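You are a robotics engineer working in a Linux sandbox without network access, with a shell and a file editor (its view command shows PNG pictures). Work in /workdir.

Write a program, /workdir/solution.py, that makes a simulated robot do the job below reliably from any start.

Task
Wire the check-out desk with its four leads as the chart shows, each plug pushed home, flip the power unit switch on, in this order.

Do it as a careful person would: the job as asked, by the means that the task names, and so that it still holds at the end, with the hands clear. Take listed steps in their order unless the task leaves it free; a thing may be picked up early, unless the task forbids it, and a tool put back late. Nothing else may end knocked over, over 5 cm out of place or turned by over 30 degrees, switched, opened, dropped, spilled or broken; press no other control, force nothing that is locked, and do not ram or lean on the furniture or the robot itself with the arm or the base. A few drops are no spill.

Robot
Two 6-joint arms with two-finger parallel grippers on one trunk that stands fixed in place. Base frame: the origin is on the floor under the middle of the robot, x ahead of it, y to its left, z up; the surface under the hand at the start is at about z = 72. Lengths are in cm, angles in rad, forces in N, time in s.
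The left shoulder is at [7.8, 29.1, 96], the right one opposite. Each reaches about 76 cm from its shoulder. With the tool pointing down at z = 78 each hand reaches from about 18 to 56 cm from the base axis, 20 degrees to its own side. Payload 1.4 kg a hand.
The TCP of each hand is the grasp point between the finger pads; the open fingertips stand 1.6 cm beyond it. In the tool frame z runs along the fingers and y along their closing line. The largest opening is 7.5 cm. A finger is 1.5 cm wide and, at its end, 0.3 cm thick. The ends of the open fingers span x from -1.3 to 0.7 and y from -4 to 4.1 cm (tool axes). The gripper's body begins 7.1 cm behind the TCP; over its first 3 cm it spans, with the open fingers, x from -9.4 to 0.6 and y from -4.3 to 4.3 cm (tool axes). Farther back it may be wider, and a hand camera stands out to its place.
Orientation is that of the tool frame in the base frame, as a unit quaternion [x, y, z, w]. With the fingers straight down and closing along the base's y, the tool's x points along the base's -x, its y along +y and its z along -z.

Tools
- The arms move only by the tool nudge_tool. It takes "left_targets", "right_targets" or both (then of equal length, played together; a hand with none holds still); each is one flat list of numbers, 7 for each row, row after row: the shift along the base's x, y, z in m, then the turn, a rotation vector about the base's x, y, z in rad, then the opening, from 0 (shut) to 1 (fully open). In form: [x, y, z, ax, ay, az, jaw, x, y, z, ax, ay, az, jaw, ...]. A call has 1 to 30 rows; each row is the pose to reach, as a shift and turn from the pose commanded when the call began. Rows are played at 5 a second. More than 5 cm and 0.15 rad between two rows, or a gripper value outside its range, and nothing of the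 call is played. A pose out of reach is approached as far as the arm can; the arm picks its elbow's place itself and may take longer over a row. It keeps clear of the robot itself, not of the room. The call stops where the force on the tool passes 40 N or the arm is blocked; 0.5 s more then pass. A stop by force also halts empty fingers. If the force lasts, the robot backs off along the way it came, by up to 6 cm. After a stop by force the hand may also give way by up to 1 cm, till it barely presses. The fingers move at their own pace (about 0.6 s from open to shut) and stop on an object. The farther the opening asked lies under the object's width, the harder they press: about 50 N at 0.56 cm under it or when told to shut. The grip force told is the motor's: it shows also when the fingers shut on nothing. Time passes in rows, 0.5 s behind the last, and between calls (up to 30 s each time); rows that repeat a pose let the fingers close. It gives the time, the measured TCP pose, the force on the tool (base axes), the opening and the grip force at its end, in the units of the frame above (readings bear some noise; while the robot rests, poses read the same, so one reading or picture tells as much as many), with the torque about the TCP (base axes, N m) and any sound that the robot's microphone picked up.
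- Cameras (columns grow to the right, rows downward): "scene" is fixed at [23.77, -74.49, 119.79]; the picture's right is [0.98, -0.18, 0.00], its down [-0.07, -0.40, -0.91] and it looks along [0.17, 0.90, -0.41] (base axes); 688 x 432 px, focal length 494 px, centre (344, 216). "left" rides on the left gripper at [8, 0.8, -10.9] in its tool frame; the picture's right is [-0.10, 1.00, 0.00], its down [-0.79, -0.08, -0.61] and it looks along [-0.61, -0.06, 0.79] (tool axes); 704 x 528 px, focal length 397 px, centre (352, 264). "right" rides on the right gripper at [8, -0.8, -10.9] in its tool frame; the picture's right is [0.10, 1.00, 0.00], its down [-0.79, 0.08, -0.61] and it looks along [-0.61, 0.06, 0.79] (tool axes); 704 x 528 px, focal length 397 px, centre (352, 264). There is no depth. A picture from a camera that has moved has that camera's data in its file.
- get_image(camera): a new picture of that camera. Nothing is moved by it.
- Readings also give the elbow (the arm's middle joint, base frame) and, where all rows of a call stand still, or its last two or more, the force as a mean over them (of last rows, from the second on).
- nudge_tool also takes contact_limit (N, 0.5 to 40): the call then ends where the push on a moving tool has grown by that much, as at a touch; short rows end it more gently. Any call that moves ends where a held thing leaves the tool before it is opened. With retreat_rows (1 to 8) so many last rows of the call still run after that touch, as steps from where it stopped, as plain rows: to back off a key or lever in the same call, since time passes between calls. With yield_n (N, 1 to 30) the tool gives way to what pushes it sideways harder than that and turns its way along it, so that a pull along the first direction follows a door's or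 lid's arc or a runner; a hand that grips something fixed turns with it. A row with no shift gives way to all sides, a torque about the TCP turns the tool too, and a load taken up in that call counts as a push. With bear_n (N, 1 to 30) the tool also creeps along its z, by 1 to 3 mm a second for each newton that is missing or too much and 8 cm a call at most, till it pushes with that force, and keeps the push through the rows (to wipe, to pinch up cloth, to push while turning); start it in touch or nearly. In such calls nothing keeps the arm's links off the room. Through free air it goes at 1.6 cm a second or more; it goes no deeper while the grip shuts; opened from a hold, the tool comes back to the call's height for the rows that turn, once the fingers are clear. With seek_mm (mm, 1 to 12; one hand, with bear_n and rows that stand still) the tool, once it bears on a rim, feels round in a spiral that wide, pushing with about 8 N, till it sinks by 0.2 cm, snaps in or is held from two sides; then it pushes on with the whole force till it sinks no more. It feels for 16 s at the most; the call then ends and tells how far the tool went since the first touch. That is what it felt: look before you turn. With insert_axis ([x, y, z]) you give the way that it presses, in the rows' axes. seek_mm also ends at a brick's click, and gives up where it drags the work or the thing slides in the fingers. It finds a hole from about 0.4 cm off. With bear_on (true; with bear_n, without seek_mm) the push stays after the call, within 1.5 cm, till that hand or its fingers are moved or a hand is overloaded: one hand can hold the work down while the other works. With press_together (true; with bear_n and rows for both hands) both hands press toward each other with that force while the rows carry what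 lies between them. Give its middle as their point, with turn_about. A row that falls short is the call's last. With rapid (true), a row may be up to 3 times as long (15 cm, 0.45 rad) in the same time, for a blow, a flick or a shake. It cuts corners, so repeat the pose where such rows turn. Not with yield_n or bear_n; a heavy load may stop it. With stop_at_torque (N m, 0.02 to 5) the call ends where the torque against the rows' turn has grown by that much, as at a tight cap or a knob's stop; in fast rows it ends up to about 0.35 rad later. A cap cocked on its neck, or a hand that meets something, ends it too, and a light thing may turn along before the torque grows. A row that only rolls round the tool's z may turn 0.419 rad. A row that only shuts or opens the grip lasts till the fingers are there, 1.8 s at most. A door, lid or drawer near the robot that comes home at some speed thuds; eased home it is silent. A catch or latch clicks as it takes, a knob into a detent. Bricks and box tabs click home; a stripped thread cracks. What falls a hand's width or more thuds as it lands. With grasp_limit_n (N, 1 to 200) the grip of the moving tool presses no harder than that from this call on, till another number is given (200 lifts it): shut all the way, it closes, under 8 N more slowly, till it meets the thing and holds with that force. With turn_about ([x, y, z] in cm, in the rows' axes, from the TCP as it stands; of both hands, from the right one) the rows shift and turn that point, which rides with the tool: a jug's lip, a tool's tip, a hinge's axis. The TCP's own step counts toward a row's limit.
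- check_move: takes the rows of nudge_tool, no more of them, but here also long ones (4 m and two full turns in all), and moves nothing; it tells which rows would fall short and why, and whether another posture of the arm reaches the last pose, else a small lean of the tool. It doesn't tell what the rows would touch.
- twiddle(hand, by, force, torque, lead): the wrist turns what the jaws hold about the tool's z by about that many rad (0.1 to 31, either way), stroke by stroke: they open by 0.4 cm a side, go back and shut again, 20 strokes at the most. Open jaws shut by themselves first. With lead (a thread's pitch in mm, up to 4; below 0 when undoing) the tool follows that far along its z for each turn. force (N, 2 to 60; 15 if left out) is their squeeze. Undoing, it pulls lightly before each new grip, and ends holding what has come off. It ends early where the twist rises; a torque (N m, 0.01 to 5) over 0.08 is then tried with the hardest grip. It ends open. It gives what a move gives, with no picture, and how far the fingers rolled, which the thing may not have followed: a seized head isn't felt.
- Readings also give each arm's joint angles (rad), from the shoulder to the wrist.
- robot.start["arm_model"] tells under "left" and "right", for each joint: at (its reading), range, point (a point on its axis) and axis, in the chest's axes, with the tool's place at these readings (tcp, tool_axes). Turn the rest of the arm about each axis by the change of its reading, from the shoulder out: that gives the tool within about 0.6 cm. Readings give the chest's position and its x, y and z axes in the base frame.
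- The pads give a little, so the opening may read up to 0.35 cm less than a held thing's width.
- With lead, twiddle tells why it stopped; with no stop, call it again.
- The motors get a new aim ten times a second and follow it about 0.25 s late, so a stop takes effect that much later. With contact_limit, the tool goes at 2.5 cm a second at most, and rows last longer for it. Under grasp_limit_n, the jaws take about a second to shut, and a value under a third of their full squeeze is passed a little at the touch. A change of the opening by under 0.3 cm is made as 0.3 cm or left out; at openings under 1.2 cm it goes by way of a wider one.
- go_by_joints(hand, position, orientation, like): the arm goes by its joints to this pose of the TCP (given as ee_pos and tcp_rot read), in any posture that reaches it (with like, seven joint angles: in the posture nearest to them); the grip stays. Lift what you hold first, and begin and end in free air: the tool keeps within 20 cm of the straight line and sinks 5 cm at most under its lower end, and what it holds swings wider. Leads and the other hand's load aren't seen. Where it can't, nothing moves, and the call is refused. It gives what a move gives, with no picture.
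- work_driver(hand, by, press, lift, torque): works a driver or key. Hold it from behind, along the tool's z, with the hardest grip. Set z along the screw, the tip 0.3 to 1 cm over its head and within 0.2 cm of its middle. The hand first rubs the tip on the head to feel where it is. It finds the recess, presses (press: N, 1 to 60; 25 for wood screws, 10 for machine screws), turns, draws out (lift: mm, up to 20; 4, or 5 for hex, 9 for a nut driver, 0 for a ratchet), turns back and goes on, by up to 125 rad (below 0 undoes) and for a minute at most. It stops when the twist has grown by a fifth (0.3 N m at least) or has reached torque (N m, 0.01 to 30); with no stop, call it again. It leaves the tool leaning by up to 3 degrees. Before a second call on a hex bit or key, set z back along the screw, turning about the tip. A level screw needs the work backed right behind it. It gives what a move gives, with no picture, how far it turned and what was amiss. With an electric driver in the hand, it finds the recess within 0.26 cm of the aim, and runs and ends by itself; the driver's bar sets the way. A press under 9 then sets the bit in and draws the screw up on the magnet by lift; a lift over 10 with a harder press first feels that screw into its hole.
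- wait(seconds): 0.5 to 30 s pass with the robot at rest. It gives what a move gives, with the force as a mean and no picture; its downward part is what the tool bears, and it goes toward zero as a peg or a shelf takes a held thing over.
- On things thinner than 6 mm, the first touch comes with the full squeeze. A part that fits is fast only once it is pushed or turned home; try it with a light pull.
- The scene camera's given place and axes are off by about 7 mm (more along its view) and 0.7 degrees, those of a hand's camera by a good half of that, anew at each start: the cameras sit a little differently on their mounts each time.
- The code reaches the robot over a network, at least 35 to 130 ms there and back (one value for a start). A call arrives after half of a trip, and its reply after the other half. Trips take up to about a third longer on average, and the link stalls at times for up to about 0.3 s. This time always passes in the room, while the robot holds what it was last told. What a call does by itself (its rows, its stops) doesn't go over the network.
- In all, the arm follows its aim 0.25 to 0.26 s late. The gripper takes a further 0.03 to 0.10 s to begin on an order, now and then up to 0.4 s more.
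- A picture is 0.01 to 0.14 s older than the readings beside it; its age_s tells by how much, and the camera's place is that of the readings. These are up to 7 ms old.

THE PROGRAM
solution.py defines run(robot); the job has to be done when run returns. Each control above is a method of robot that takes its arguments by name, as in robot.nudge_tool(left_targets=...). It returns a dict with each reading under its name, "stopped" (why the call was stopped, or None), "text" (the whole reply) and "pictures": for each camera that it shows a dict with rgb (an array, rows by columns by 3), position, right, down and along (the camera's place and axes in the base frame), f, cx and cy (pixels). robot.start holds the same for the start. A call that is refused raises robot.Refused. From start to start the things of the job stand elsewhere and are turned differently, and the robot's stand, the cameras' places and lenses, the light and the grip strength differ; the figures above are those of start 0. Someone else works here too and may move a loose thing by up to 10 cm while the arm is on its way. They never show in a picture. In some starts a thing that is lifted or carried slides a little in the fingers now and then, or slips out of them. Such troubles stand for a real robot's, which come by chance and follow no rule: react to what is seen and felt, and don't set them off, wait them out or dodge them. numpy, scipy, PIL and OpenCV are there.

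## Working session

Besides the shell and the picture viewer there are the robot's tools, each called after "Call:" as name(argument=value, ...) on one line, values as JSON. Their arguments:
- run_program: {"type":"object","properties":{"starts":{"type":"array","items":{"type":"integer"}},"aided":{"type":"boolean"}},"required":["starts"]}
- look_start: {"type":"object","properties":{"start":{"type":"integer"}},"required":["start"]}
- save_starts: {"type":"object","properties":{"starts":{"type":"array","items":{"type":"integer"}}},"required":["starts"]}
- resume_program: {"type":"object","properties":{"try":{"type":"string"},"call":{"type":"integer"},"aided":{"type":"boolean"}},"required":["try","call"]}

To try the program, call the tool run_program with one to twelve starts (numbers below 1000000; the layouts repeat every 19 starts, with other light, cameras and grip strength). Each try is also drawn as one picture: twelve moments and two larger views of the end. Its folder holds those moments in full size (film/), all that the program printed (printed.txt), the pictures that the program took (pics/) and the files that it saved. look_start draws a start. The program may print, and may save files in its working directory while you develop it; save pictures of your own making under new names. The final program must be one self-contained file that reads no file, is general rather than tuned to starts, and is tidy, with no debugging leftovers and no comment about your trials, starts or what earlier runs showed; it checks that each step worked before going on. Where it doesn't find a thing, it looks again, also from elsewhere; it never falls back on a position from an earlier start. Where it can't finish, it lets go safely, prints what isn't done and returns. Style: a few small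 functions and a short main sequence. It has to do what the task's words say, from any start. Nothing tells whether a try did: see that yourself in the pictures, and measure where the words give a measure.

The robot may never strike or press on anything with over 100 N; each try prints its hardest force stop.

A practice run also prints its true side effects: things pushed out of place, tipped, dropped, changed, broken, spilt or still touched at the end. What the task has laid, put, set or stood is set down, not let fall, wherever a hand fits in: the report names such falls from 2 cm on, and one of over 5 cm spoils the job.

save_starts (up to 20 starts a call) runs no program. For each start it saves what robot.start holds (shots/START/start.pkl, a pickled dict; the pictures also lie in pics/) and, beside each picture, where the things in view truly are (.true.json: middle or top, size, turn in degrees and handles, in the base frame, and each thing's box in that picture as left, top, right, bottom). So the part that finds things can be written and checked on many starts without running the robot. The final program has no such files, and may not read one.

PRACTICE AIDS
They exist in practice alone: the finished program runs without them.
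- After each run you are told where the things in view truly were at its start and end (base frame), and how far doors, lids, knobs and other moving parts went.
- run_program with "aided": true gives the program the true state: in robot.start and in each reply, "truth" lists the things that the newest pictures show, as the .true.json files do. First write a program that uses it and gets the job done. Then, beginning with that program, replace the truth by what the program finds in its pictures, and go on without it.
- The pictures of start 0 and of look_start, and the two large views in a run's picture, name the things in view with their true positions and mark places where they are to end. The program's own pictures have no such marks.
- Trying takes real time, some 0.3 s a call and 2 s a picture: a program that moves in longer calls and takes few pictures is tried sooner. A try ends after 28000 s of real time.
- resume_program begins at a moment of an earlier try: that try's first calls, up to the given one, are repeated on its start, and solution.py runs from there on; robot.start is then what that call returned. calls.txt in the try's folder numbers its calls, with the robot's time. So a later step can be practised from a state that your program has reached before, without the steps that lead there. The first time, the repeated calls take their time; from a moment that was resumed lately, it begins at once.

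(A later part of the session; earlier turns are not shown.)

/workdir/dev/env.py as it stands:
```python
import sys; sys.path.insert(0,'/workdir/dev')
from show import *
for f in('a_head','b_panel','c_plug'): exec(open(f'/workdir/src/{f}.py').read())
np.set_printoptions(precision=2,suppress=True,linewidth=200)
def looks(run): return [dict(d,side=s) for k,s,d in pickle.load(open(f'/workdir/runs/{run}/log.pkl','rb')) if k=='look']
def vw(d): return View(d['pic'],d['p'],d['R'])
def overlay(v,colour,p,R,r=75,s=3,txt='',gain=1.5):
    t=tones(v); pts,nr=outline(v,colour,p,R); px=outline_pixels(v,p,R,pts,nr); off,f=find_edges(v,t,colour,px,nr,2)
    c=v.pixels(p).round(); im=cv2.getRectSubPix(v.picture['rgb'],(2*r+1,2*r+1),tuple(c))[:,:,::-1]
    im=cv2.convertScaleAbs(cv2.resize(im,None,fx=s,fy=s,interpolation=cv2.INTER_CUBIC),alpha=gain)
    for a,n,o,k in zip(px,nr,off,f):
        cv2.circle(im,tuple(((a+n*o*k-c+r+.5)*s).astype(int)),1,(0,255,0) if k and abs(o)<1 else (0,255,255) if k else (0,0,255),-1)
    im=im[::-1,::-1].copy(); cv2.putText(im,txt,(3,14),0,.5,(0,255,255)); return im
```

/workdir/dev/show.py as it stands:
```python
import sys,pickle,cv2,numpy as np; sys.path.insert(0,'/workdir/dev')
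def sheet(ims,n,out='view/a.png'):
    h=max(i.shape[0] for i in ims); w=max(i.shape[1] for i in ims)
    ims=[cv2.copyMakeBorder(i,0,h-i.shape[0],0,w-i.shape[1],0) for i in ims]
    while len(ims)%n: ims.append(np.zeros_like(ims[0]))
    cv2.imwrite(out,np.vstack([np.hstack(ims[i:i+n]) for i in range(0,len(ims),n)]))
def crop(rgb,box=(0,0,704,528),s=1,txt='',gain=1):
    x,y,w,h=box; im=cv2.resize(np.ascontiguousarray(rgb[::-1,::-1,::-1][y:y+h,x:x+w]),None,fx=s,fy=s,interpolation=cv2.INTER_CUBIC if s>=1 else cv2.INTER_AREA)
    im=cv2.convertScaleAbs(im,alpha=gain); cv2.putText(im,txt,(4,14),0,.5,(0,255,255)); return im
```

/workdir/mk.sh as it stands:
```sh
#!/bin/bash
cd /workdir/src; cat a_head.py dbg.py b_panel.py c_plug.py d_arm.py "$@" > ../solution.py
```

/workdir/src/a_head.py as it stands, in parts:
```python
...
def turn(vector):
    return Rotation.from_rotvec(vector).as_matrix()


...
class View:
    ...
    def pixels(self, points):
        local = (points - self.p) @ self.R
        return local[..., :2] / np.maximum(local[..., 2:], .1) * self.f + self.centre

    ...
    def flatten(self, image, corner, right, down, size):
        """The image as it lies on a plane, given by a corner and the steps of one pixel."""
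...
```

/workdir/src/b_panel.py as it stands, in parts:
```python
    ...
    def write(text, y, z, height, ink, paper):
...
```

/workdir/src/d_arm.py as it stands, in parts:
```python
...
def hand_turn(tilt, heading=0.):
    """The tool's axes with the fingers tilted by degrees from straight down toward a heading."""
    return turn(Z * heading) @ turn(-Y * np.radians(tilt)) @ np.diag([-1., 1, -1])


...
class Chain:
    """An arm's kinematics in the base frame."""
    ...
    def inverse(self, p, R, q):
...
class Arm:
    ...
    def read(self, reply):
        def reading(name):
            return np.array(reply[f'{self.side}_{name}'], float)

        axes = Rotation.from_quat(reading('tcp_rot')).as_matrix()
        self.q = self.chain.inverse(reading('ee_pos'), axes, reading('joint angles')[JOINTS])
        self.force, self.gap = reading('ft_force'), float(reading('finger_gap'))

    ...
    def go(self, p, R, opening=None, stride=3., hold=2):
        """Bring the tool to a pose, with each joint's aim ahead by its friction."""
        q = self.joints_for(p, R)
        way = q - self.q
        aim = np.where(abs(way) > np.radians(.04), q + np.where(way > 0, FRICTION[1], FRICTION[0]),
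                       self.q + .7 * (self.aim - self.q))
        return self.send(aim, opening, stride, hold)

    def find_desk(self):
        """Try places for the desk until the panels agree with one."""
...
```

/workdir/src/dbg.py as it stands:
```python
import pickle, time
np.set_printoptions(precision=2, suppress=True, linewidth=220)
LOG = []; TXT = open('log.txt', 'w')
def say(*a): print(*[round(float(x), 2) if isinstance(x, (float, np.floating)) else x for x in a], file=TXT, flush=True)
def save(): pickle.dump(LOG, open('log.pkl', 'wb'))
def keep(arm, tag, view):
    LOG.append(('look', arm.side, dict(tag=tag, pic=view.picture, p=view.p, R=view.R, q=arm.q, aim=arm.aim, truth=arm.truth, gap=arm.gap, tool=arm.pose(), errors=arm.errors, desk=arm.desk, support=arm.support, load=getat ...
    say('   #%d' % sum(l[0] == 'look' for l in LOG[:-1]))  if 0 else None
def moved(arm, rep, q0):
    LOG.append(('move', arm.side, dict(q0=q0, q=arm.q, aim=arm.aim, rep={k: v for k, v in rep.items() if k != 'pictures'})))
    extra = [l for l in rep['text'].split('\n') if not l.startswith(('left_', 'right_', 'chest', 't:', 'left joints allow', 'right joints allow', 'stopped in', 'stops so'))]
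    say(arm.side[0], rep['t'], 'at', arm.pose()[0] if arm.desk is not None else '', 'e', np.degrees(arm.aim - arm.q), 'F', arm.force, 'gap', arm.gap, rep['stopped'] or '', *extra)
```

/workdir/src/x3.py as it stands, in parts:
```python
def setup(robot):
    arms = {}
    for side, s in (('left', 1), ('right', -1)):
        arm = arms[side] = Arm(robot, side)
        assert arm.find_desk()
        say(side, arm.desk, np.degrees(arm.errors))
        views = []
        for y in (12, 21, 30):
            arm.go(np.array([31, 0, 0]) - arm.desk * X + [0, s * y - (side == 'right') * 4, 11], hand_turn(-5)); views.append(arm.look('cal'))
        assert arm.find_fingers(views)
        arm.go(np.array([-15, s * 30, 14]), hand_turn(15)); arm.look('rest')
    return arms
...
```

View /workdir/runs/008_start4/film.png

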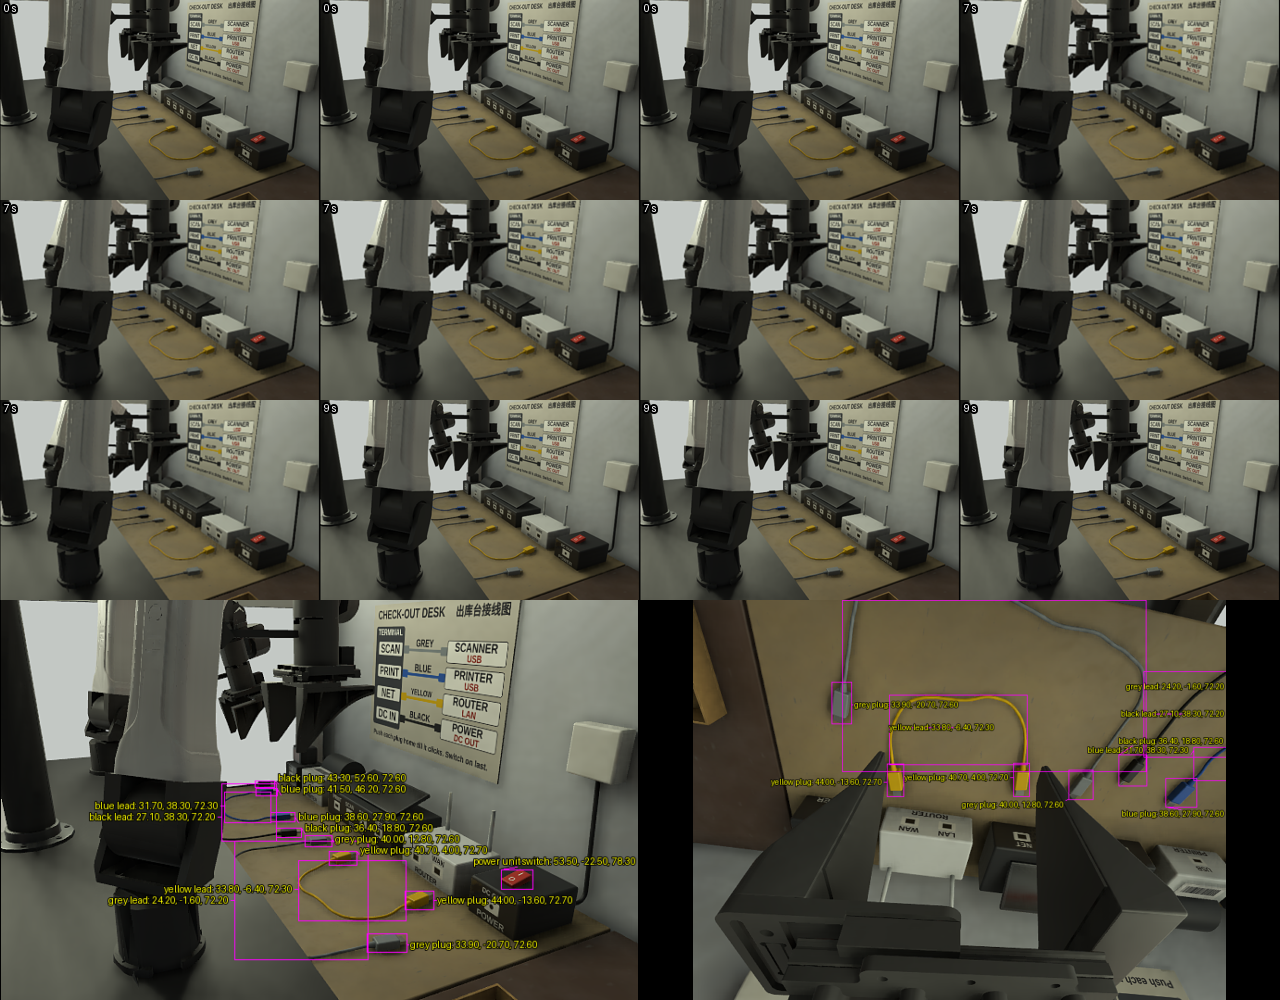

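```bash
cd /workdir && python - <<'E'
s=open('src/x3.py').read()
s=s.replace("""        assert arm.find_desk()
""","""        arm.desk = np.array([47., 10, 75]); arm.go(np.array([-15, s * 20 - 10, 16]), hand_turn(20))
        t0 = time.time(); assert arm.find_desk(); say('took', time.time() - t0)
""")
open('src/x3.py','w').write(s)
E
./mk.sh x3.py
```

```text
(no output)
```

Call:
run_program(starts=[4], aided=true)

```text
start 4: the program ran to its end; ended at 61 s after 59 calls; force stops 0; side effects: none; picture: runs/009_start4/film.png
truly, at the start (base frame, cm): grey lead middle [24.2, -1.6, 72.2]; grey plug middle [40.0, 12.8, 72.6], turned -100.0 degrees; grey plug middle [33.9, -20.7, 72.6], turned -100.0 degrees; blue lead middle [31.7, 38.3, 72.3]; blue plug middle [41.5, 46.2, 72.6], turned -99.0 degrees; blue plug middle [38.6, 27.9, 72.6], turned -99.0 degrees; yellow lead middle [33.8, -6.4, 72.3]; yellow plug middle [40.7, 4.0, 72.7], turned -79.0 degrees; yellow plug middle [44.0, -13.6, 72.7], turned -79.0 degrees; black lead middle [27.1, 38.3, 72.2]; black plug middle [43.3, 52.6, 72.6], turned -101.0 degrees; black plug middle [36.4, 18.8, 72.6], turned -101.0 degrees; power unit switch middle [53.5, -22.5, 78.3], turned to -14.0 degrees (shut -14.0, open 14.0)
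truly, at the end (base frame, cm): grey lead middle [24.2, -1.6, 72.2]; grey plug middle [40.0, 12.8, 72.6], turned -100.0 degrees; grey plug middle [33.9, -20.7, 72.6], turned -100.0 degrees; blue lead middle [31.7, 38.3, 72.3]; blue plug middle [41.5, 46.2, 72.6], turned -99.0 degrees; blue plug middle [38.6, 27.9, 72.6], turned -99.0 degrees; yellow lead middle [33.8, -6.4, 72.3]; yellow plug middle [40.7, 4.0, 72.7], turned -79.0 degrees; yellow plug middle [44.0, -13.6, 72.7], turned -79.0 degrees; black lead middle [27.1, 38.3, 72.2]; black plug middle [43.3, 52.6, 72.6], turned -101.0 degrees; black plug middle [36.4, 18.8, 72.6], turned -101.0 degrees; power unit switch middle [53.5, -22.5, 78.3], turned to 14.0 degrees (shut -14.0, open 14.0); return carton middle [21.7, -46.5, 73.8], turned -90.0 degrees
truly, parts that move: power unit switch turns from -14 (shut) to 14 (open) degrees: -14 at the start, -14 to 14 on the way, 14 at the end
```

```bash
cd /workdir && cut -c1-420 runs/009_start4/log.txt | grep -v "^\[{" | sed -n '1,3p;12,16p;22,80p' | cut -c1-330
```

```text
l 1.8 at [-15.13  10.04  16.17] e [-0.31 -0.94  0.67 -1.05  0.71 -0.49] F [ 3.3 -2.4  1.2] gap 7.49 
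took 1.86
left [49.7  14.22 74.74] [-0.01 -0.08  0.01  0.89 -2.33  0.69]
 look l rest 33 tcp [-15.36  30.24  14.18] surprise [-0.27  0.02 -0.13]
r 12.7 at [-15.09 -30.15  16.05] e [-0.22 -0.97  0.4  -0.7   0.46 -0.47] F [3.5 1.9 0.7] gap 7.49 
took 1.81
right [49.13 15.11 74.86] [ 0.56 -0.21  0.01  0.35 -0.13 -3.32]
r 15.3 at [-18.18 -16.05  10.99] e [ 0.19  1.09 -0.84  0.53 -1.03  0.52] F [-5.3 -5.1  0.1] gap 7.49 
fingers right [-0.41 -0.2   0.19] [ 0.04 -7.7   0.02]
r 21.1 at [-15.02 -29.87  14.24] e [ 0.42 -1.15  0.9  -0.94  0.8   0.87] F [5.  2.5 0.6] gap 7.49 
 look r rest 25 tcp [-15.24 -30.09  14.18] surprise [-0.21 -0.19 -0.09]
3 {'stopped': None, 'text': 'every row is in reach', 'every row is in reach': '', 'truth': [{'name': 'grey lead', 'centre': [24.2, -1.6, 72.2], 'corners': [[24.6, 13.8, 72.2], [19.1, -16.3, 72.2], [31.6, -20.3, 72.6], [37.7, 13.2, 72.6]], 'top_z': 72.6}, {'name': 'grey plug', 'centre': [40.0, 12.8, 72.6], 'size': [1.8, 1.3, 5.1]
3 {'stopped': None, 'text': "left hand would fall short: row 2, 3 (row 2: the arm would meet the robot's body; short by 0.4 cm and 0.0 rad; no clear posture reaches the last pose from here; it does with the tool turned by [0.0, 0.524, 0.035] rad about the base axes)", 'left hand would fall short': "row 2, 3 (row 2: the arm would
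7 {'stopped': None, 'text': 'left hand would fall short: row 7 (row 7: the arm would meet the other arm; short by 1.7 cm and 0.017 rad; no clear posture reaches the last pose from here; it does with the tool turned by [-0.227, 0.0, -0.14] rad about the base axes)', 'left hand would fall short': 'row 7 (row 7: the arm would meet 
l 23.6 at [-12.51  32.89   1.97] e [-0.44  1.46  0.72 -2.08 -1.04 -0.69] F [1.4 0.2 2. ] gap 3.22 
l 26.0 at [-11.87  36.03   2.37] e [-0.43  0.84 -0.39  0.43 -0.92 -0.61] F [-3.9 -3.   1.7] gap 3.22 
 look l win 21 tcp [-12.02  35.75   2.35] surprise [-0.1  -0.25  0.04]
l 28.2 at [-11.91  37.32   2.43] e [-1.23  1.75 -1.9   1.33 -1.03 -0.9 ] F [-5.9 -8.2  2.3] gap 3.22  the left forearm leant on something, up to 10 N
 look l win 18 tcp [-11.94  37.2    2.38] surprise [-0.01 -0.09  0.  ]
l 30.1 at [-12.1   36.6    2.51] e [0. 0. 0. 0. 0. 0.] F [ 1.6 -0.6  0.2] gap 3.22 stopped in row 6 (left hand): the arm was blocked (forearm on something outside); the commanded pose is now the measured one the left forearm leant on something, up to 36 N hardest press of base, trunk or arm so far: 31 N
 look l win 21 tcp [-12.17  36.59   2.42] surprise [-0.05  0.03 -0.02]
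l 32.8 at [-12.53  36.15   2.55] e [0. 0. 0. 0. 0. 0.] F [ -6.9 -14.1   4.4] gap 3.22 stopped in row 10 (left hand): the arm was blocked (forearm on something outside); the commanded pose is now the measured one the left forearm leant on something, up to 48 N hardest press of base, trunk or arm so far: 45 N
 look l win 25 tcp [-12.45  35.96   2.55] surprise [ 0.08 -0.09  0.05]
l 35.6 at [-12.82  35.27   2.76] e [0. 0. 0. 0. 0. 0.] F [ -7.7 -13.5   3.5] gap 3.22 stopped in row 11 (left hand): the arm was blocked (forearm on something outside); the commanded pose is now the measured one the left forearm leant on something, up to 49 N hardest press of base, trunk or arm so far: 45 N
 look l win 24 tcp [-12.79  35.2    2.73] surprise [0.01 0.04 0.01]
l 37.8 at [-14.66  27.81  14.72] e [ 0.01 -0.45 -0.58  0.57  0.58  0.52] F [ 0.6  0.9 -1.9] gap 3.22  the left forearm leant on something, up to 21 N hardest press of base, trunk or arm so far: 45 N
r 40.0 at [ -1.92 -37.79  13.65] e [-0.18 -0.34  0.75 -2.65 -0.64 -0.27] F [-6.9 -0.5 -0.8] gap 0.0  hardest press of base, trunk or arm so far: 45 N
 look r sw 19 tcp [ -2.05 -37.55  13.73] surprise [-0.08  0.29  0.06]
r 41.8 at [  4.21 -37.49  11.47] e [-0.36  0.03  2.44 -3.37  0.89 -0.38] F [-1.9  0.4  2.3] gap 0.0  hardest press of base, trunk or arm so far: 45 N
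 look r sw 0 tcp [  4.2  -37.54  11.44] surprise [0. 0. 0.]
r 45.1 at [  4.22 -37.36   6.62] e [ 0.33  0.41  2.11 -2.98  0.68  0.82] F [-0.2 -0.3  2.9] gap 0.0  hardest press of base, trunk or arm so far: 45 N
 look r press 5 tcp [  4.31 -37.48   6.59] surprise [ 0.12 -0.1  -0.04]
[  4.86 -37.48   5.02] [{'name': 'power unit switch', 'centre': [53.5, -22.5, 78.3], 'moves': 'turns', 'axis': [0.0, 1.0, 0.0], 'pivot': [53.5, -22.5, 78.1], 'now': -14.0, 'shut_open': [-14.0, 14.0]}]
r 46.9 at [  4.42 -37.41   5.28] e [ 0.4   0.34  2.2  -2.58  0.58  0.82] F [ 0.3 -0.4  3.6] gap 0.0  heard: click hardest press of base, trunk or arm so far: 45 N
 look r press 5 tcp [  4.4  -37.49   5.25] surprise [ 0.01 -0.03 -0.02]
[  4.96 -37.49   3.69] [{'name': 'power unit switch', 'centre': [53.5, -22.5, 78.3], 'moves': 'turns', 'axis': [0.0, 1.0, 0.0], 'pivot': [53.5, -22.5, 78.1], 'now': 14.0, 'shut_open': [-14.0, 14.0]}]
r 49.0 at [  4.49 -37.51   5.36] e [ 0.36 -1.86  2.35 -3.09  0.62  0.93] F [ 4.3  0.4 -1.3] gap 0.0  hardest press of base, trunk or arm so far: 45 N
 look r press 5 tcp [  4.4  -37.49   5.26] surprise [-0.04  0.04 -0.08]
[  4.96 -37.49   3.69] [{'name': 'power unit switch', 'centre': [53.5, -22.5, 78.3], 'moves': 'turns', 'axis': [0.0, 1.0, 0.0], 'pivot': [53.5, -22.5, 78.1], 'now': 14.0, 'shut_open': [-14.0, 14.0]}]
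r 51.4 at [  4.54 -37.41   5.08] e [ 0.47  0.92  1.95 -2.27  0.72  0.84] F [-2.1 -0.9  4.6] gap 0.0  hardest press of base, trunk or arm so far: 45 N
 look r press 5 tcp [  4.56 -37.45   5.19] surprise [0.08 0.01 0.12]
[  5.15 -37.45   3.64] [{'name': 'power unit switch', 'centre': [53.5, -22.5, 78.3], 'moves': 'turns', 'axis': [0.0, 1.0, 0.0], 'pivot': [53.5, -22.5, 78.1], 'now': 14.0, 'shut_open': [-14.0, 14.0]}]
r 52.8 at [  4.76 -37.41   5.17] e [ 0.54  1.34  1.9  -1.91  0.81  0.92] F [ 1.  -0.9  4. ] gap 0.0  hardest press of base, trunk or arm so far: 45 N
 look r press 5 tcp [  4.73 -37.42   5.14] surprise [ 0.01 -0.01  0.01]
[  5.32 -37.41   3.59] [{'name': 'power unit switch', 'centre': [53.5, -22.5, 78.3], 'moves': 'turns', 'axis': [0.0, 1.0, 0.0], 'pivot': [53.5, -22.5, 78.1], 'now': 14.0, 'shut_open': [-14.0, 14.0]}]
r 54.2 at [  4.99 -37.31   5.08] e [ 0.46  1.45  1.94 -1.41  0.78  0.91] F [-0.1 -0.7  5.1] gap 0.0  hardest press of base, trunk or arm so far: 45 N
 look r press 5 tcp [  4.97 -37.37   5.06] surprise [-0.   -0.03 -0.01]
[  5.58 -37.36   3.52] [{'name': 'power unit switch', 'centre': [53.5, -22.5, 78.3], 'moves': 'turns', 'axis': [0.0, 1.0, 0.0], 'pivot': [53.5, -22.5, 78.1], 'now': 14.0, 'shut_open': [-14.0, 14.0]}]
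r 55.5 at [  5.14 -37.3    4.92] e [ 0.45  1.67  1.95 -1.2   0.7   0.94] F [-0.8 -0.3  6.5] gap 0.0  hardest press of base, trunk or arm so far: 45 N
 look r press 5 tcp [  5.11 -37.35   4.93] surprise [0.   0.01 0.02]
[  5.74 -37.34   3.39] [{'name': 'power unit switch', 'centre': [53.5, -22.5, 78.3], 'moves': 'turns', 'axis': [0.0, 1.0, 0.0], 'pivot': [53.5, -22.5, 78.1], 'now': 14.0, 'shut_open': [-14.0, 14.0]}]
r 57.1 at [  5.47 -37.23   4.55] e [ 0.5   1.52  2.14 -0.52  0.88  0.97] F [-0.4 -0.2  5.3] gap 0.0  hardest press of base, trunk or arm so far: 45 N
 look r press 5 tcp [  5.46 -37.3    4.54] surprise [ 0.02 -0.04  0.01]
[  6.11 -37.29   3.01] [{'name': 'power unit switch', 'centre': [53.5, -22.5, 78.3], 'moves': 'turns', 'axis': [0.0, 1.0, 0.0], 'pivot': [53.5, -22.5, 78.1], 'now': 14.0, 'shut_open': [-14.0, 14.0]}]
r 59.0 at [  4.74 -37.43  12.45] e [ 0.55 -1.87  0.95 -1.09  0.8   1.04] F [ 0.6 -0.5 -2.4] gap 0.0  hardest press of base, trunk or arm so far: 45 N
 look r sw 0 tcp [  4.69 -37.46  12.44] surprise [0. 0. 0.]
r 60.8 at [ -2.05 -37.53  13.68] e [ 0.45 -2.56  1.83 -0.34 -0.34  1.19] F [ 5.6  0.5 -1.1] gap 0.0  hardest press of base, trunk or arm so far: 45 N
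 look r sw 19 tcp [ -2.14 -37.67  13.59] surprise [-0.06 -0.11 -0.09]
```

View /workdir/runs/009_start4/film.png

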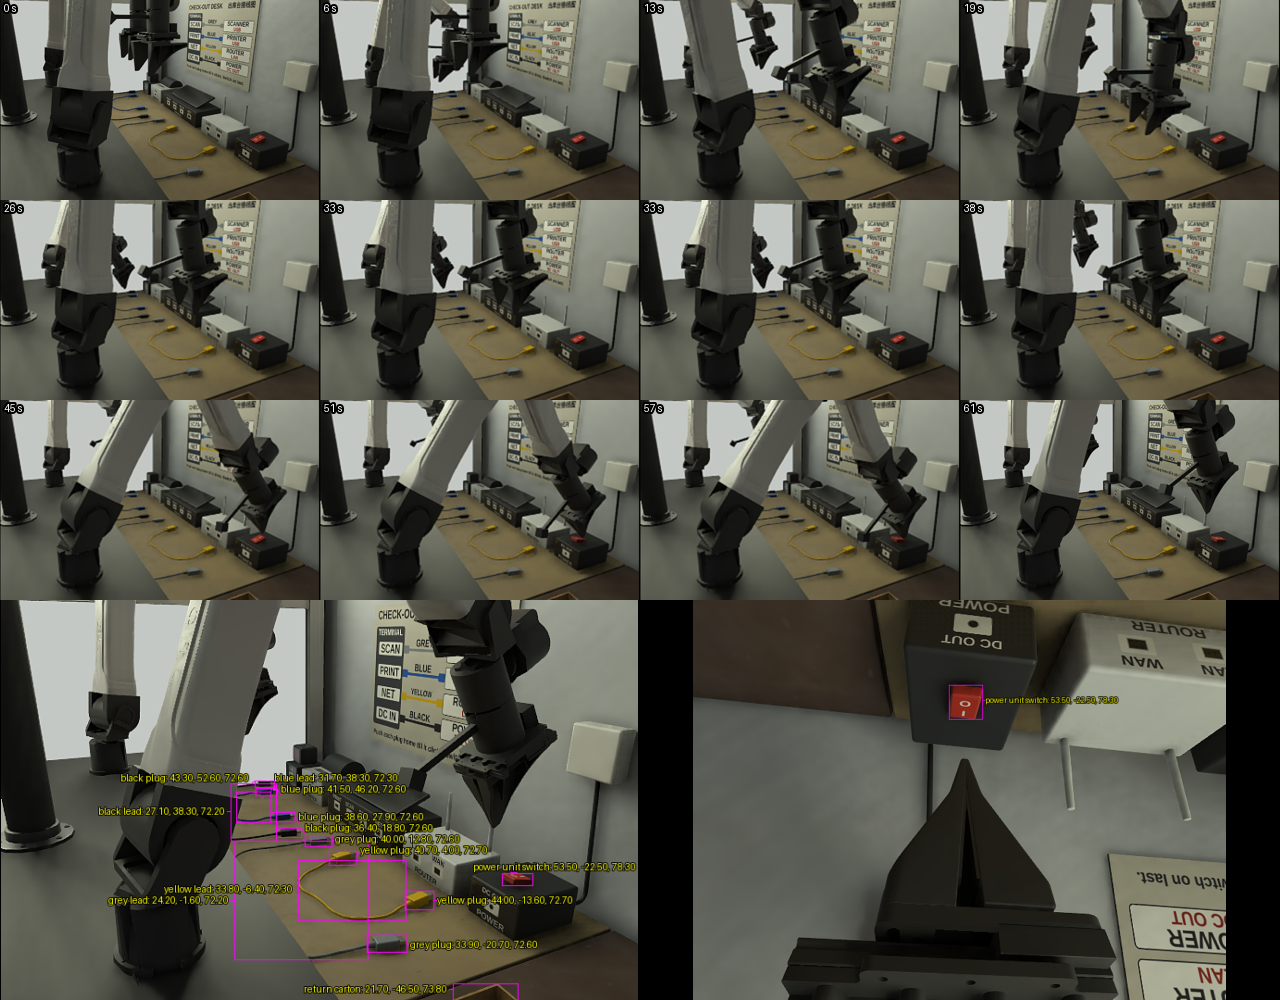

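```bash
cd /workdir && cat > dev/t8.py <<'E'
from env import *
exec(open('/workdir/src/d_arm.py').read())
st=pickle.load(open('shots/4/start.pkl','rb')); ch=Chain(st,'left')
def pts(q):
    R, shift, P, A = np.eye(3), np.zeros(3), [], []
    for axis, point, angle in zip(ch.axes, ch.points, q - ch.zero):
        A.append(R@axis); P.append(R @ point + shift); step = turn(axis * angle)
        shift, R = shift + R @ (point - step @ point), R @ step
    return np.array(P),np.array(A)
L=[d for d in looks('009_start4') if d['tag']=='win']
d=L[1]; P,A=pts(d['q']+d['errors']); print(np.degrees(d['q'])); print(np.c_[P-d['desk'],A]); print(d['p'],d['tool'][0], d['desk'])
print(st['arm_model']['left']['range'])
for y,x,t,h in ((34.5,-3,30,0),(37.6,-6,30,-11),(37.6,-6,30,10),(37.6,-6,30,20),(37.6,-6,0,-11),(37.6,-6,0,0),(37.6,-6,15,0),(37.6,-15,15,0),(37.6,-15,0,0),(37.6,-15,0,-30),(37.6,-15,30,20)):
    q=ch.inverse(np.array([x,y,-1])+d['desk'],hand_turn(t,np.radians(h)),d['q']); P,A=pts(q); print(y,x,t,h,np.degrees(q),(P-d['desk'])[3:,1],A[4])
sheet([crop(x['pic']['rgb'],s=.9,gain=1.4) for x in L[:2]]+[cv2.resize(cv2.imread('runs/009_start4/film/'+sorted(__import__('os').listdir('runs/009_start4/film'))[5]),None,fx=.9,fy=.9)],2)
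E
rm -f view/a.png; python dev/t8.py; ls runs/009_start4/film
```

```text
[-38.31  28.49 123.15   2.71  75.47 -35.88]
[[-43.48  15.35  16.98   0.     0.    -1.  ]
 [-41.93  16.6   21.07  -0.63   0.78   0.  ]
 [-32.2   24.41  44.34  -0.63   0.78   0.  ]
 [-18.99  35.01  25.65  -0.63   0.78   0.  ]
 [-13.77  39.2   20.62   0.71   0.57   0.42]
 [-14.76  37.    15.9   -0.51  -0.01   0.86]]
[-24.57  38.1    7.91] [-11.94  37.2    2.38] [49.46 14.64 74.95]
[[-2.58309, 3.01942], [-1.53589, 2.05949], [0.0, 0.0], [0.03491, 3.05433], [-1.53589, 1.53589], [0.03491, 3.10669], [-2.05949, 2.05949]]
34.5 -3 30 0 [-28.02  42.88 107.16   2.96  76.42 -24.74] [32.92 36.15 34.49] [0.79 0.42 0.45]
37.6 -6 30 -11 [-34.95  42.72 106.58   8.83  68.94 -41.83] [36.87 40.55 38.11] [0.76 0.53 0.37]
37.6 -6 30 10 [-33.    40.81 111.55  -0.34  78.74 -20.18] [34.92 38.71 37.12] [0.74 0.48 0.47]
37.6 -6 30 20 [-31.91  40.39 112.73  -2.58  84.08 -10.35] [34.13 37.87 36.66] [0.74 0.46 0.49]
37.6 -6 0 -11 [-27.12  58.9   72.44  48.66  90.   -38.11] [36.75 38.56 36.75] [0.89 0.46 0.  ]
37.6 -6 0 0 [-27.97  59.96  70.31  49.73  90.   -27.97] [37.59 39.45 37.59] [0.88 0.47 0.  ]
37.6 -6 15 0 [-30.72  48.4   92.38  26.25  82.4  -29.85] [36.75 39.56 37.59] [0.84 0.5  0.22]
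37.6 -15 15 0 [-38.04  36.67 115.32  16.1   80.82 -37.08] [36.65 39.98 37.59] [0.77 0.6  0.21]
37.6 -15 0 0 [-34.08  45.23  99.8   34.97  90.   -34.07] [37.59 39.81 37.59] [0.83 0.56 0.  ]
37.6 -15 0 -30 [-31.83  42.52 105.18  32.3   90.   -61.83] [35.39 37.48 35.39] [0.85 0.53 0.  ]
37.6 -15 30 20 [-40.49  30.67 132.32 -11.4   79.92 -17.93] [33.77 38.31 36.66] [0.67 0.57 0.48]
00_0s.png
01_6s.png
02_13s.png
03_19s.png
04_26s.png
05_33s.png
06_33s.png
07_38s.png
08_45s.png
09_51s.png
10_57s.png
11_61s.png
```

View /workdir/view/a.png

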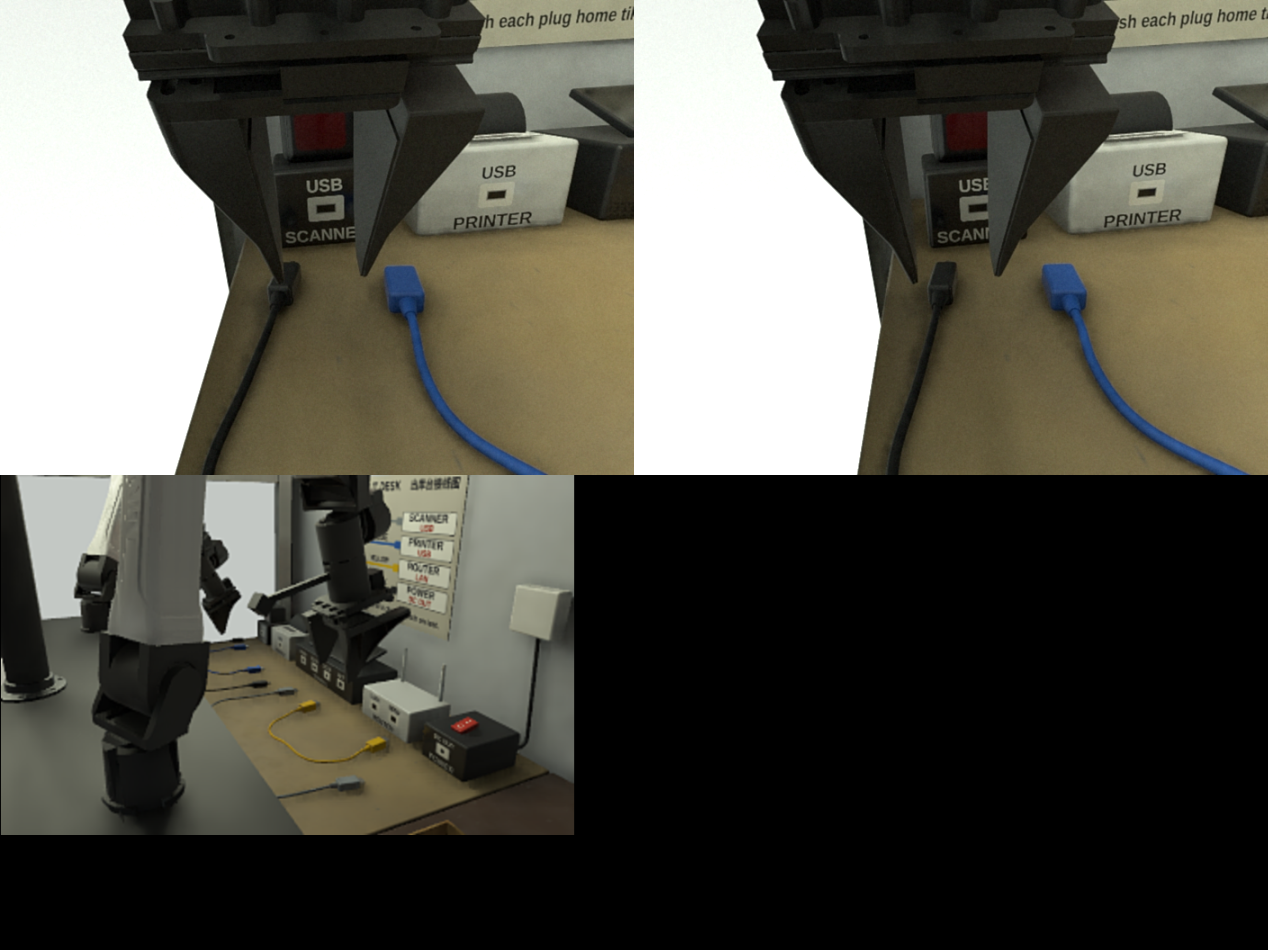

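```bash
cd /workdir && python - <<'E'
import json,glob,numpy as np
for s in range(19):
    T={}
    for f in glob.glob(f'shots/{s}/**/*.true.json',recursive=True):
        j=json.load(open(f)); j=j if isinstance(j,list) else j.get('things',j)
        for t in j: T[t['name'],tuple(t.get('centre',t.get('top')))]=t
    sw=[k[1] for k in T if 'switch' in k[0]][0]; off=np.array([sw[0]-4.3,sw[1]+37.5,75])
    pl=sorted([(round(k[1][1]-off[1],1),round(k[1][0]-off[0],1),int(T[k]['yaw']+90),k[0][:2]) for k in T if 'plug' in k[0]])
    print(s,off[:2].round(1),' '.join(f'{c}({x},{y},{h})' for y,x,h,c in pl),[(k[0],(np.array(k[1])-off).round().tolist(),T[k].get('size')) for k in T if not any(w in k[0] for w in('plug','lead','switch'))])
E
```

```text
0 [49.2 10. ] gr(-7.1,-36.1,7) ye(-7.5,-30.3,20) ye(-13.7,-13.3,20) gr(-11.4,-2.4,7) bl(-13.2,1.8,-14) bl(-4.1,3.7,7) bl(-6.3,22.1,7) bl(-5.1,35.3,-14) []
1 [44.2 15. ] gr(-8.4,-41.5,5) ye(-7.5,-34.2,17) ye(-12.9,-17.1,17) gr(-11.3,-7.6,5) bl(-11.0,-1.9,9) bl(-5.8,11.6,-1) bl(-5.6,30.1,-1) bl(-16.6,32.1,9) []
2 [44.2 10. ] gr(-11.4,-40.5,4) ye(-4.9,-31.8,8) ye(-7.4,-13.9,8) gr(-13.6,-6.6,4) bl(-13.7,0.6,-7) bl(-7.1,5.2,8) bl(-9.6,23.5,8) bl(-9.7,34.9,-7) []
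3 [49.2 10. ] gr(-4.7,-38.6,2) ye(-5.6,-26.8,33) ye(-15.3,-11.6,34) gr(-5.7,-4.6,2) bl(-15.9,2.0,-19) bl(-20.2,7.6,-17) bl(-15.9,25.0,-16) bl(-7.1,35.3,-12) []
4 [49.2 15. ] gr(-15.3,-35.7,-10) ye(-5.2,-28.6,11) ye(-8.5,-11.0,11) gr(-9.2,-2.2,-10) bl(-12.8,3.8,-11) bl(-10.6,12.9,-9) bl(-7.7,31.2,-9) bl(-5.9,37.6,-11) []
5 [49.2 10. ] gr(-4.1,-40.5,0) ye(-11.0,-36.0,-4) ye(-9.4,-18.5,-5) gr(-4.3,-6.5,0) bl(-14.1,-1.8,4) bl(-6.6,4.4,20) bl(-13.1,21.7,20) bl(-16.7,32.6,4) []
6 [44.2  5. ] gr(-5.8,-39.9,-2) ye(-7.5,-33.7,2) ye(-8.1,-15.7,2) gr(-4.8,-5.9,-2) bl(-15.3,3.5,5) bl(-17.8,9.6,-35) bl(-7.0,24.6,-36) bl(-18.7,37.8,6) []
7 [49.2 10. ] gr(-14.3,-39.5,-10) ye(-13.0,-28.2,-6) ye(-11.2,-10.3,-6) gr(-8.3,-6.0,-10) bl(-17.2,0.6,-15) bl(-14.2,5.4,20) bl(-20.4,22.8,20) bl(-8.2,33.9,-15) []
8 [49.2 10. ] gr(-8.2,-40.8,3) ye(-5.8,-31.1,17) ye(-11.0,-13.8,16) gr(-10.2,-6.8,3) bl(-6.9,-1.3,3) bl(-10.0,7.7,7) bl(-12.3,26.1,7) bl(-8.8,33.1,3) []
9 [49.2 10. ] gr(-11.6,-41.4,-11) ye(-12.9,-34.1,-4) ye(-11.6,-16.2,-4) gr(-5.1,-8.1,-11) bl(-8.4,4.0,-2) bl(-6.4,7.7,-1) bl(-5.9,26.2,-1) bl(-7.3,38.5,-2) []
10 [49.2 10. ] gr(-10.3,-41.0,-9) ye(-5.1,-35.4,9) ye(-7.9,-17.6,9) gr(-5.2,-7.4,-9) bl(-16.1,-3.2,3) bl(-5.4,10.8,4) bl(-6.7,29.3,4) bl(-17.8,31.3,3) []
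11 [49.2 10. ] gr(-11.9,-41.1,-3) ye(-4.5,-33.8,15) ye(-9.2,-16.4,15) gr(-9.9,-7.2,-3) bl(-17.5,2.6,-18) bl(-6.4,12.4,-7) bl(-4.2,30.8,-7) bl(-7.0,35.5,-18) []
12 [49.2  5. ] gr(-7.7,-37.7,-7) ye(-14.9,-28.4,-32) ye(-7.2,-11.7,-30) gr(-6.1,-5.1,-11) bl(-5.7,0.6,29) bl(-5.4,7.8,19) bl(-11.5,25.3,19) bl(-18.6,32.3,24) []
13 [44.2 10. ] gr(-9.1,-42.2,2) ye(-8.6,-29.5,18) ye(-14.1,-12.4,18) gr(-10.0,-8.2,1) bl(-4.7,-0.2,19) bl(-14.1,4.9,18) bl(-19.1,22.6,19) []
14 [44.2 10. ] gr(-8.8,-40.0,4) ye(-7.3,-32.4,8) ye(-9.9,-14.6,8) gr(-11.1,-6.0,4) bl(-11.8,-2.2,14) bl(-14.4,7.2,20) bl(-20.7,24.6,20) bl(-19.9,31.4,13) []
15 [44.2  5. ] gr(-10.0,-37.8,10) ye(-10.5,-33.4,11) ye(-13.8,-15.7,11) gr(-16.1,-4.3,10) bl(-4.3,3.7,-1) bl(-18.2,10.6,-39) bl(-7.1,25.5,-37) bl(-3.9,38.2,-1) []
16 [49.2 10. ] gr(-6.8,-41.3,-1) ye(-5.1,-33.7,13) ye(-9.1,-16.2,13) gr(-6.5,-7.3,-1) bl(-6.3,1.2,-1) bl(-10.4,10.4,-15) bl(-5.6,28.2,-15) bl(-5.8,35.7,-1) []
17 [49.2 10. ] gr(-4.7,-39.8,7) ye(-13.6,-34.8,-31) ye(-4.1,-19.5,-32) gr(-8.7,-6.1,7) bl(-11.4,-1.5,21) bl(-5.2,4.6,10) bl(-8.3,22.9,10) bl(-23.7,30.8,20) []
18 [49.2 15. ] gr(-9.3,-39.3,-2) ye(-7.4,-30.4,-7) ye(-5.1,-12.5,-7) gr(-8.4,-5.3,-2) bl(-13.3,-0.5,14) bl(-9.6,13.1,11) bl(-13.2,31.3,11) bl(-21.9,32.9,14) []
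```

```bash
cd /workdir && grep -h -o "[^.]*\(reach\|short\)[^.]*" runs/00[3-7]*/{log,printed}.txt 2>/dev/null | cut -c1-260 | sort | uniq -c | sort -rn | head -5; cat > dev/t9.py <<'E'
from env import *
L=[d for d in looks('009_start4') if d['tag']=='sw']
ims=[]
for d in (L[0],L[-1]):
    v=vw(d); im=v.flatten(d['pic']['rgb'],np.array([7,-35,3.3]),-Y/70,-X/70,(350,400))[:,:,::-1].copy(); ims.append(im); print(v.p)
    rgb=d['pic']['rgb'].astype(float); c=v.pixels(np.array([4.3,-37.5,3.3])).astype(int)
    ims.append(cv2.resize(d['pic']['rgb'][c[1]-50:c[1]+50,c[0]-44:c[0]+44][::-1,::-1,::-1],None,fx=4,fy=4,interpolation=cv2.INTER_CUBIC))
sheet(ims,4)
E
rm -f view/a.png; python dev/t9.py
```

```text
      3 035 rad; no clear posture reaches the last pose from here)
      2 052 rad; no clear posture reaches the last pose from here; it does with the tool turned by [0
      2 017 rad; no clear posture reaches the last pose from here; it does with the tool turned by [0
      1 43  right hand out of reach, approached as far as the arm can: row 2 (row 2: the arm can't take that pose from this posture; short by 0
      1 34 30 every row is in reach
[-13.79 -38.48  19.52]
[-13.9  -38.56  19.34]
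```

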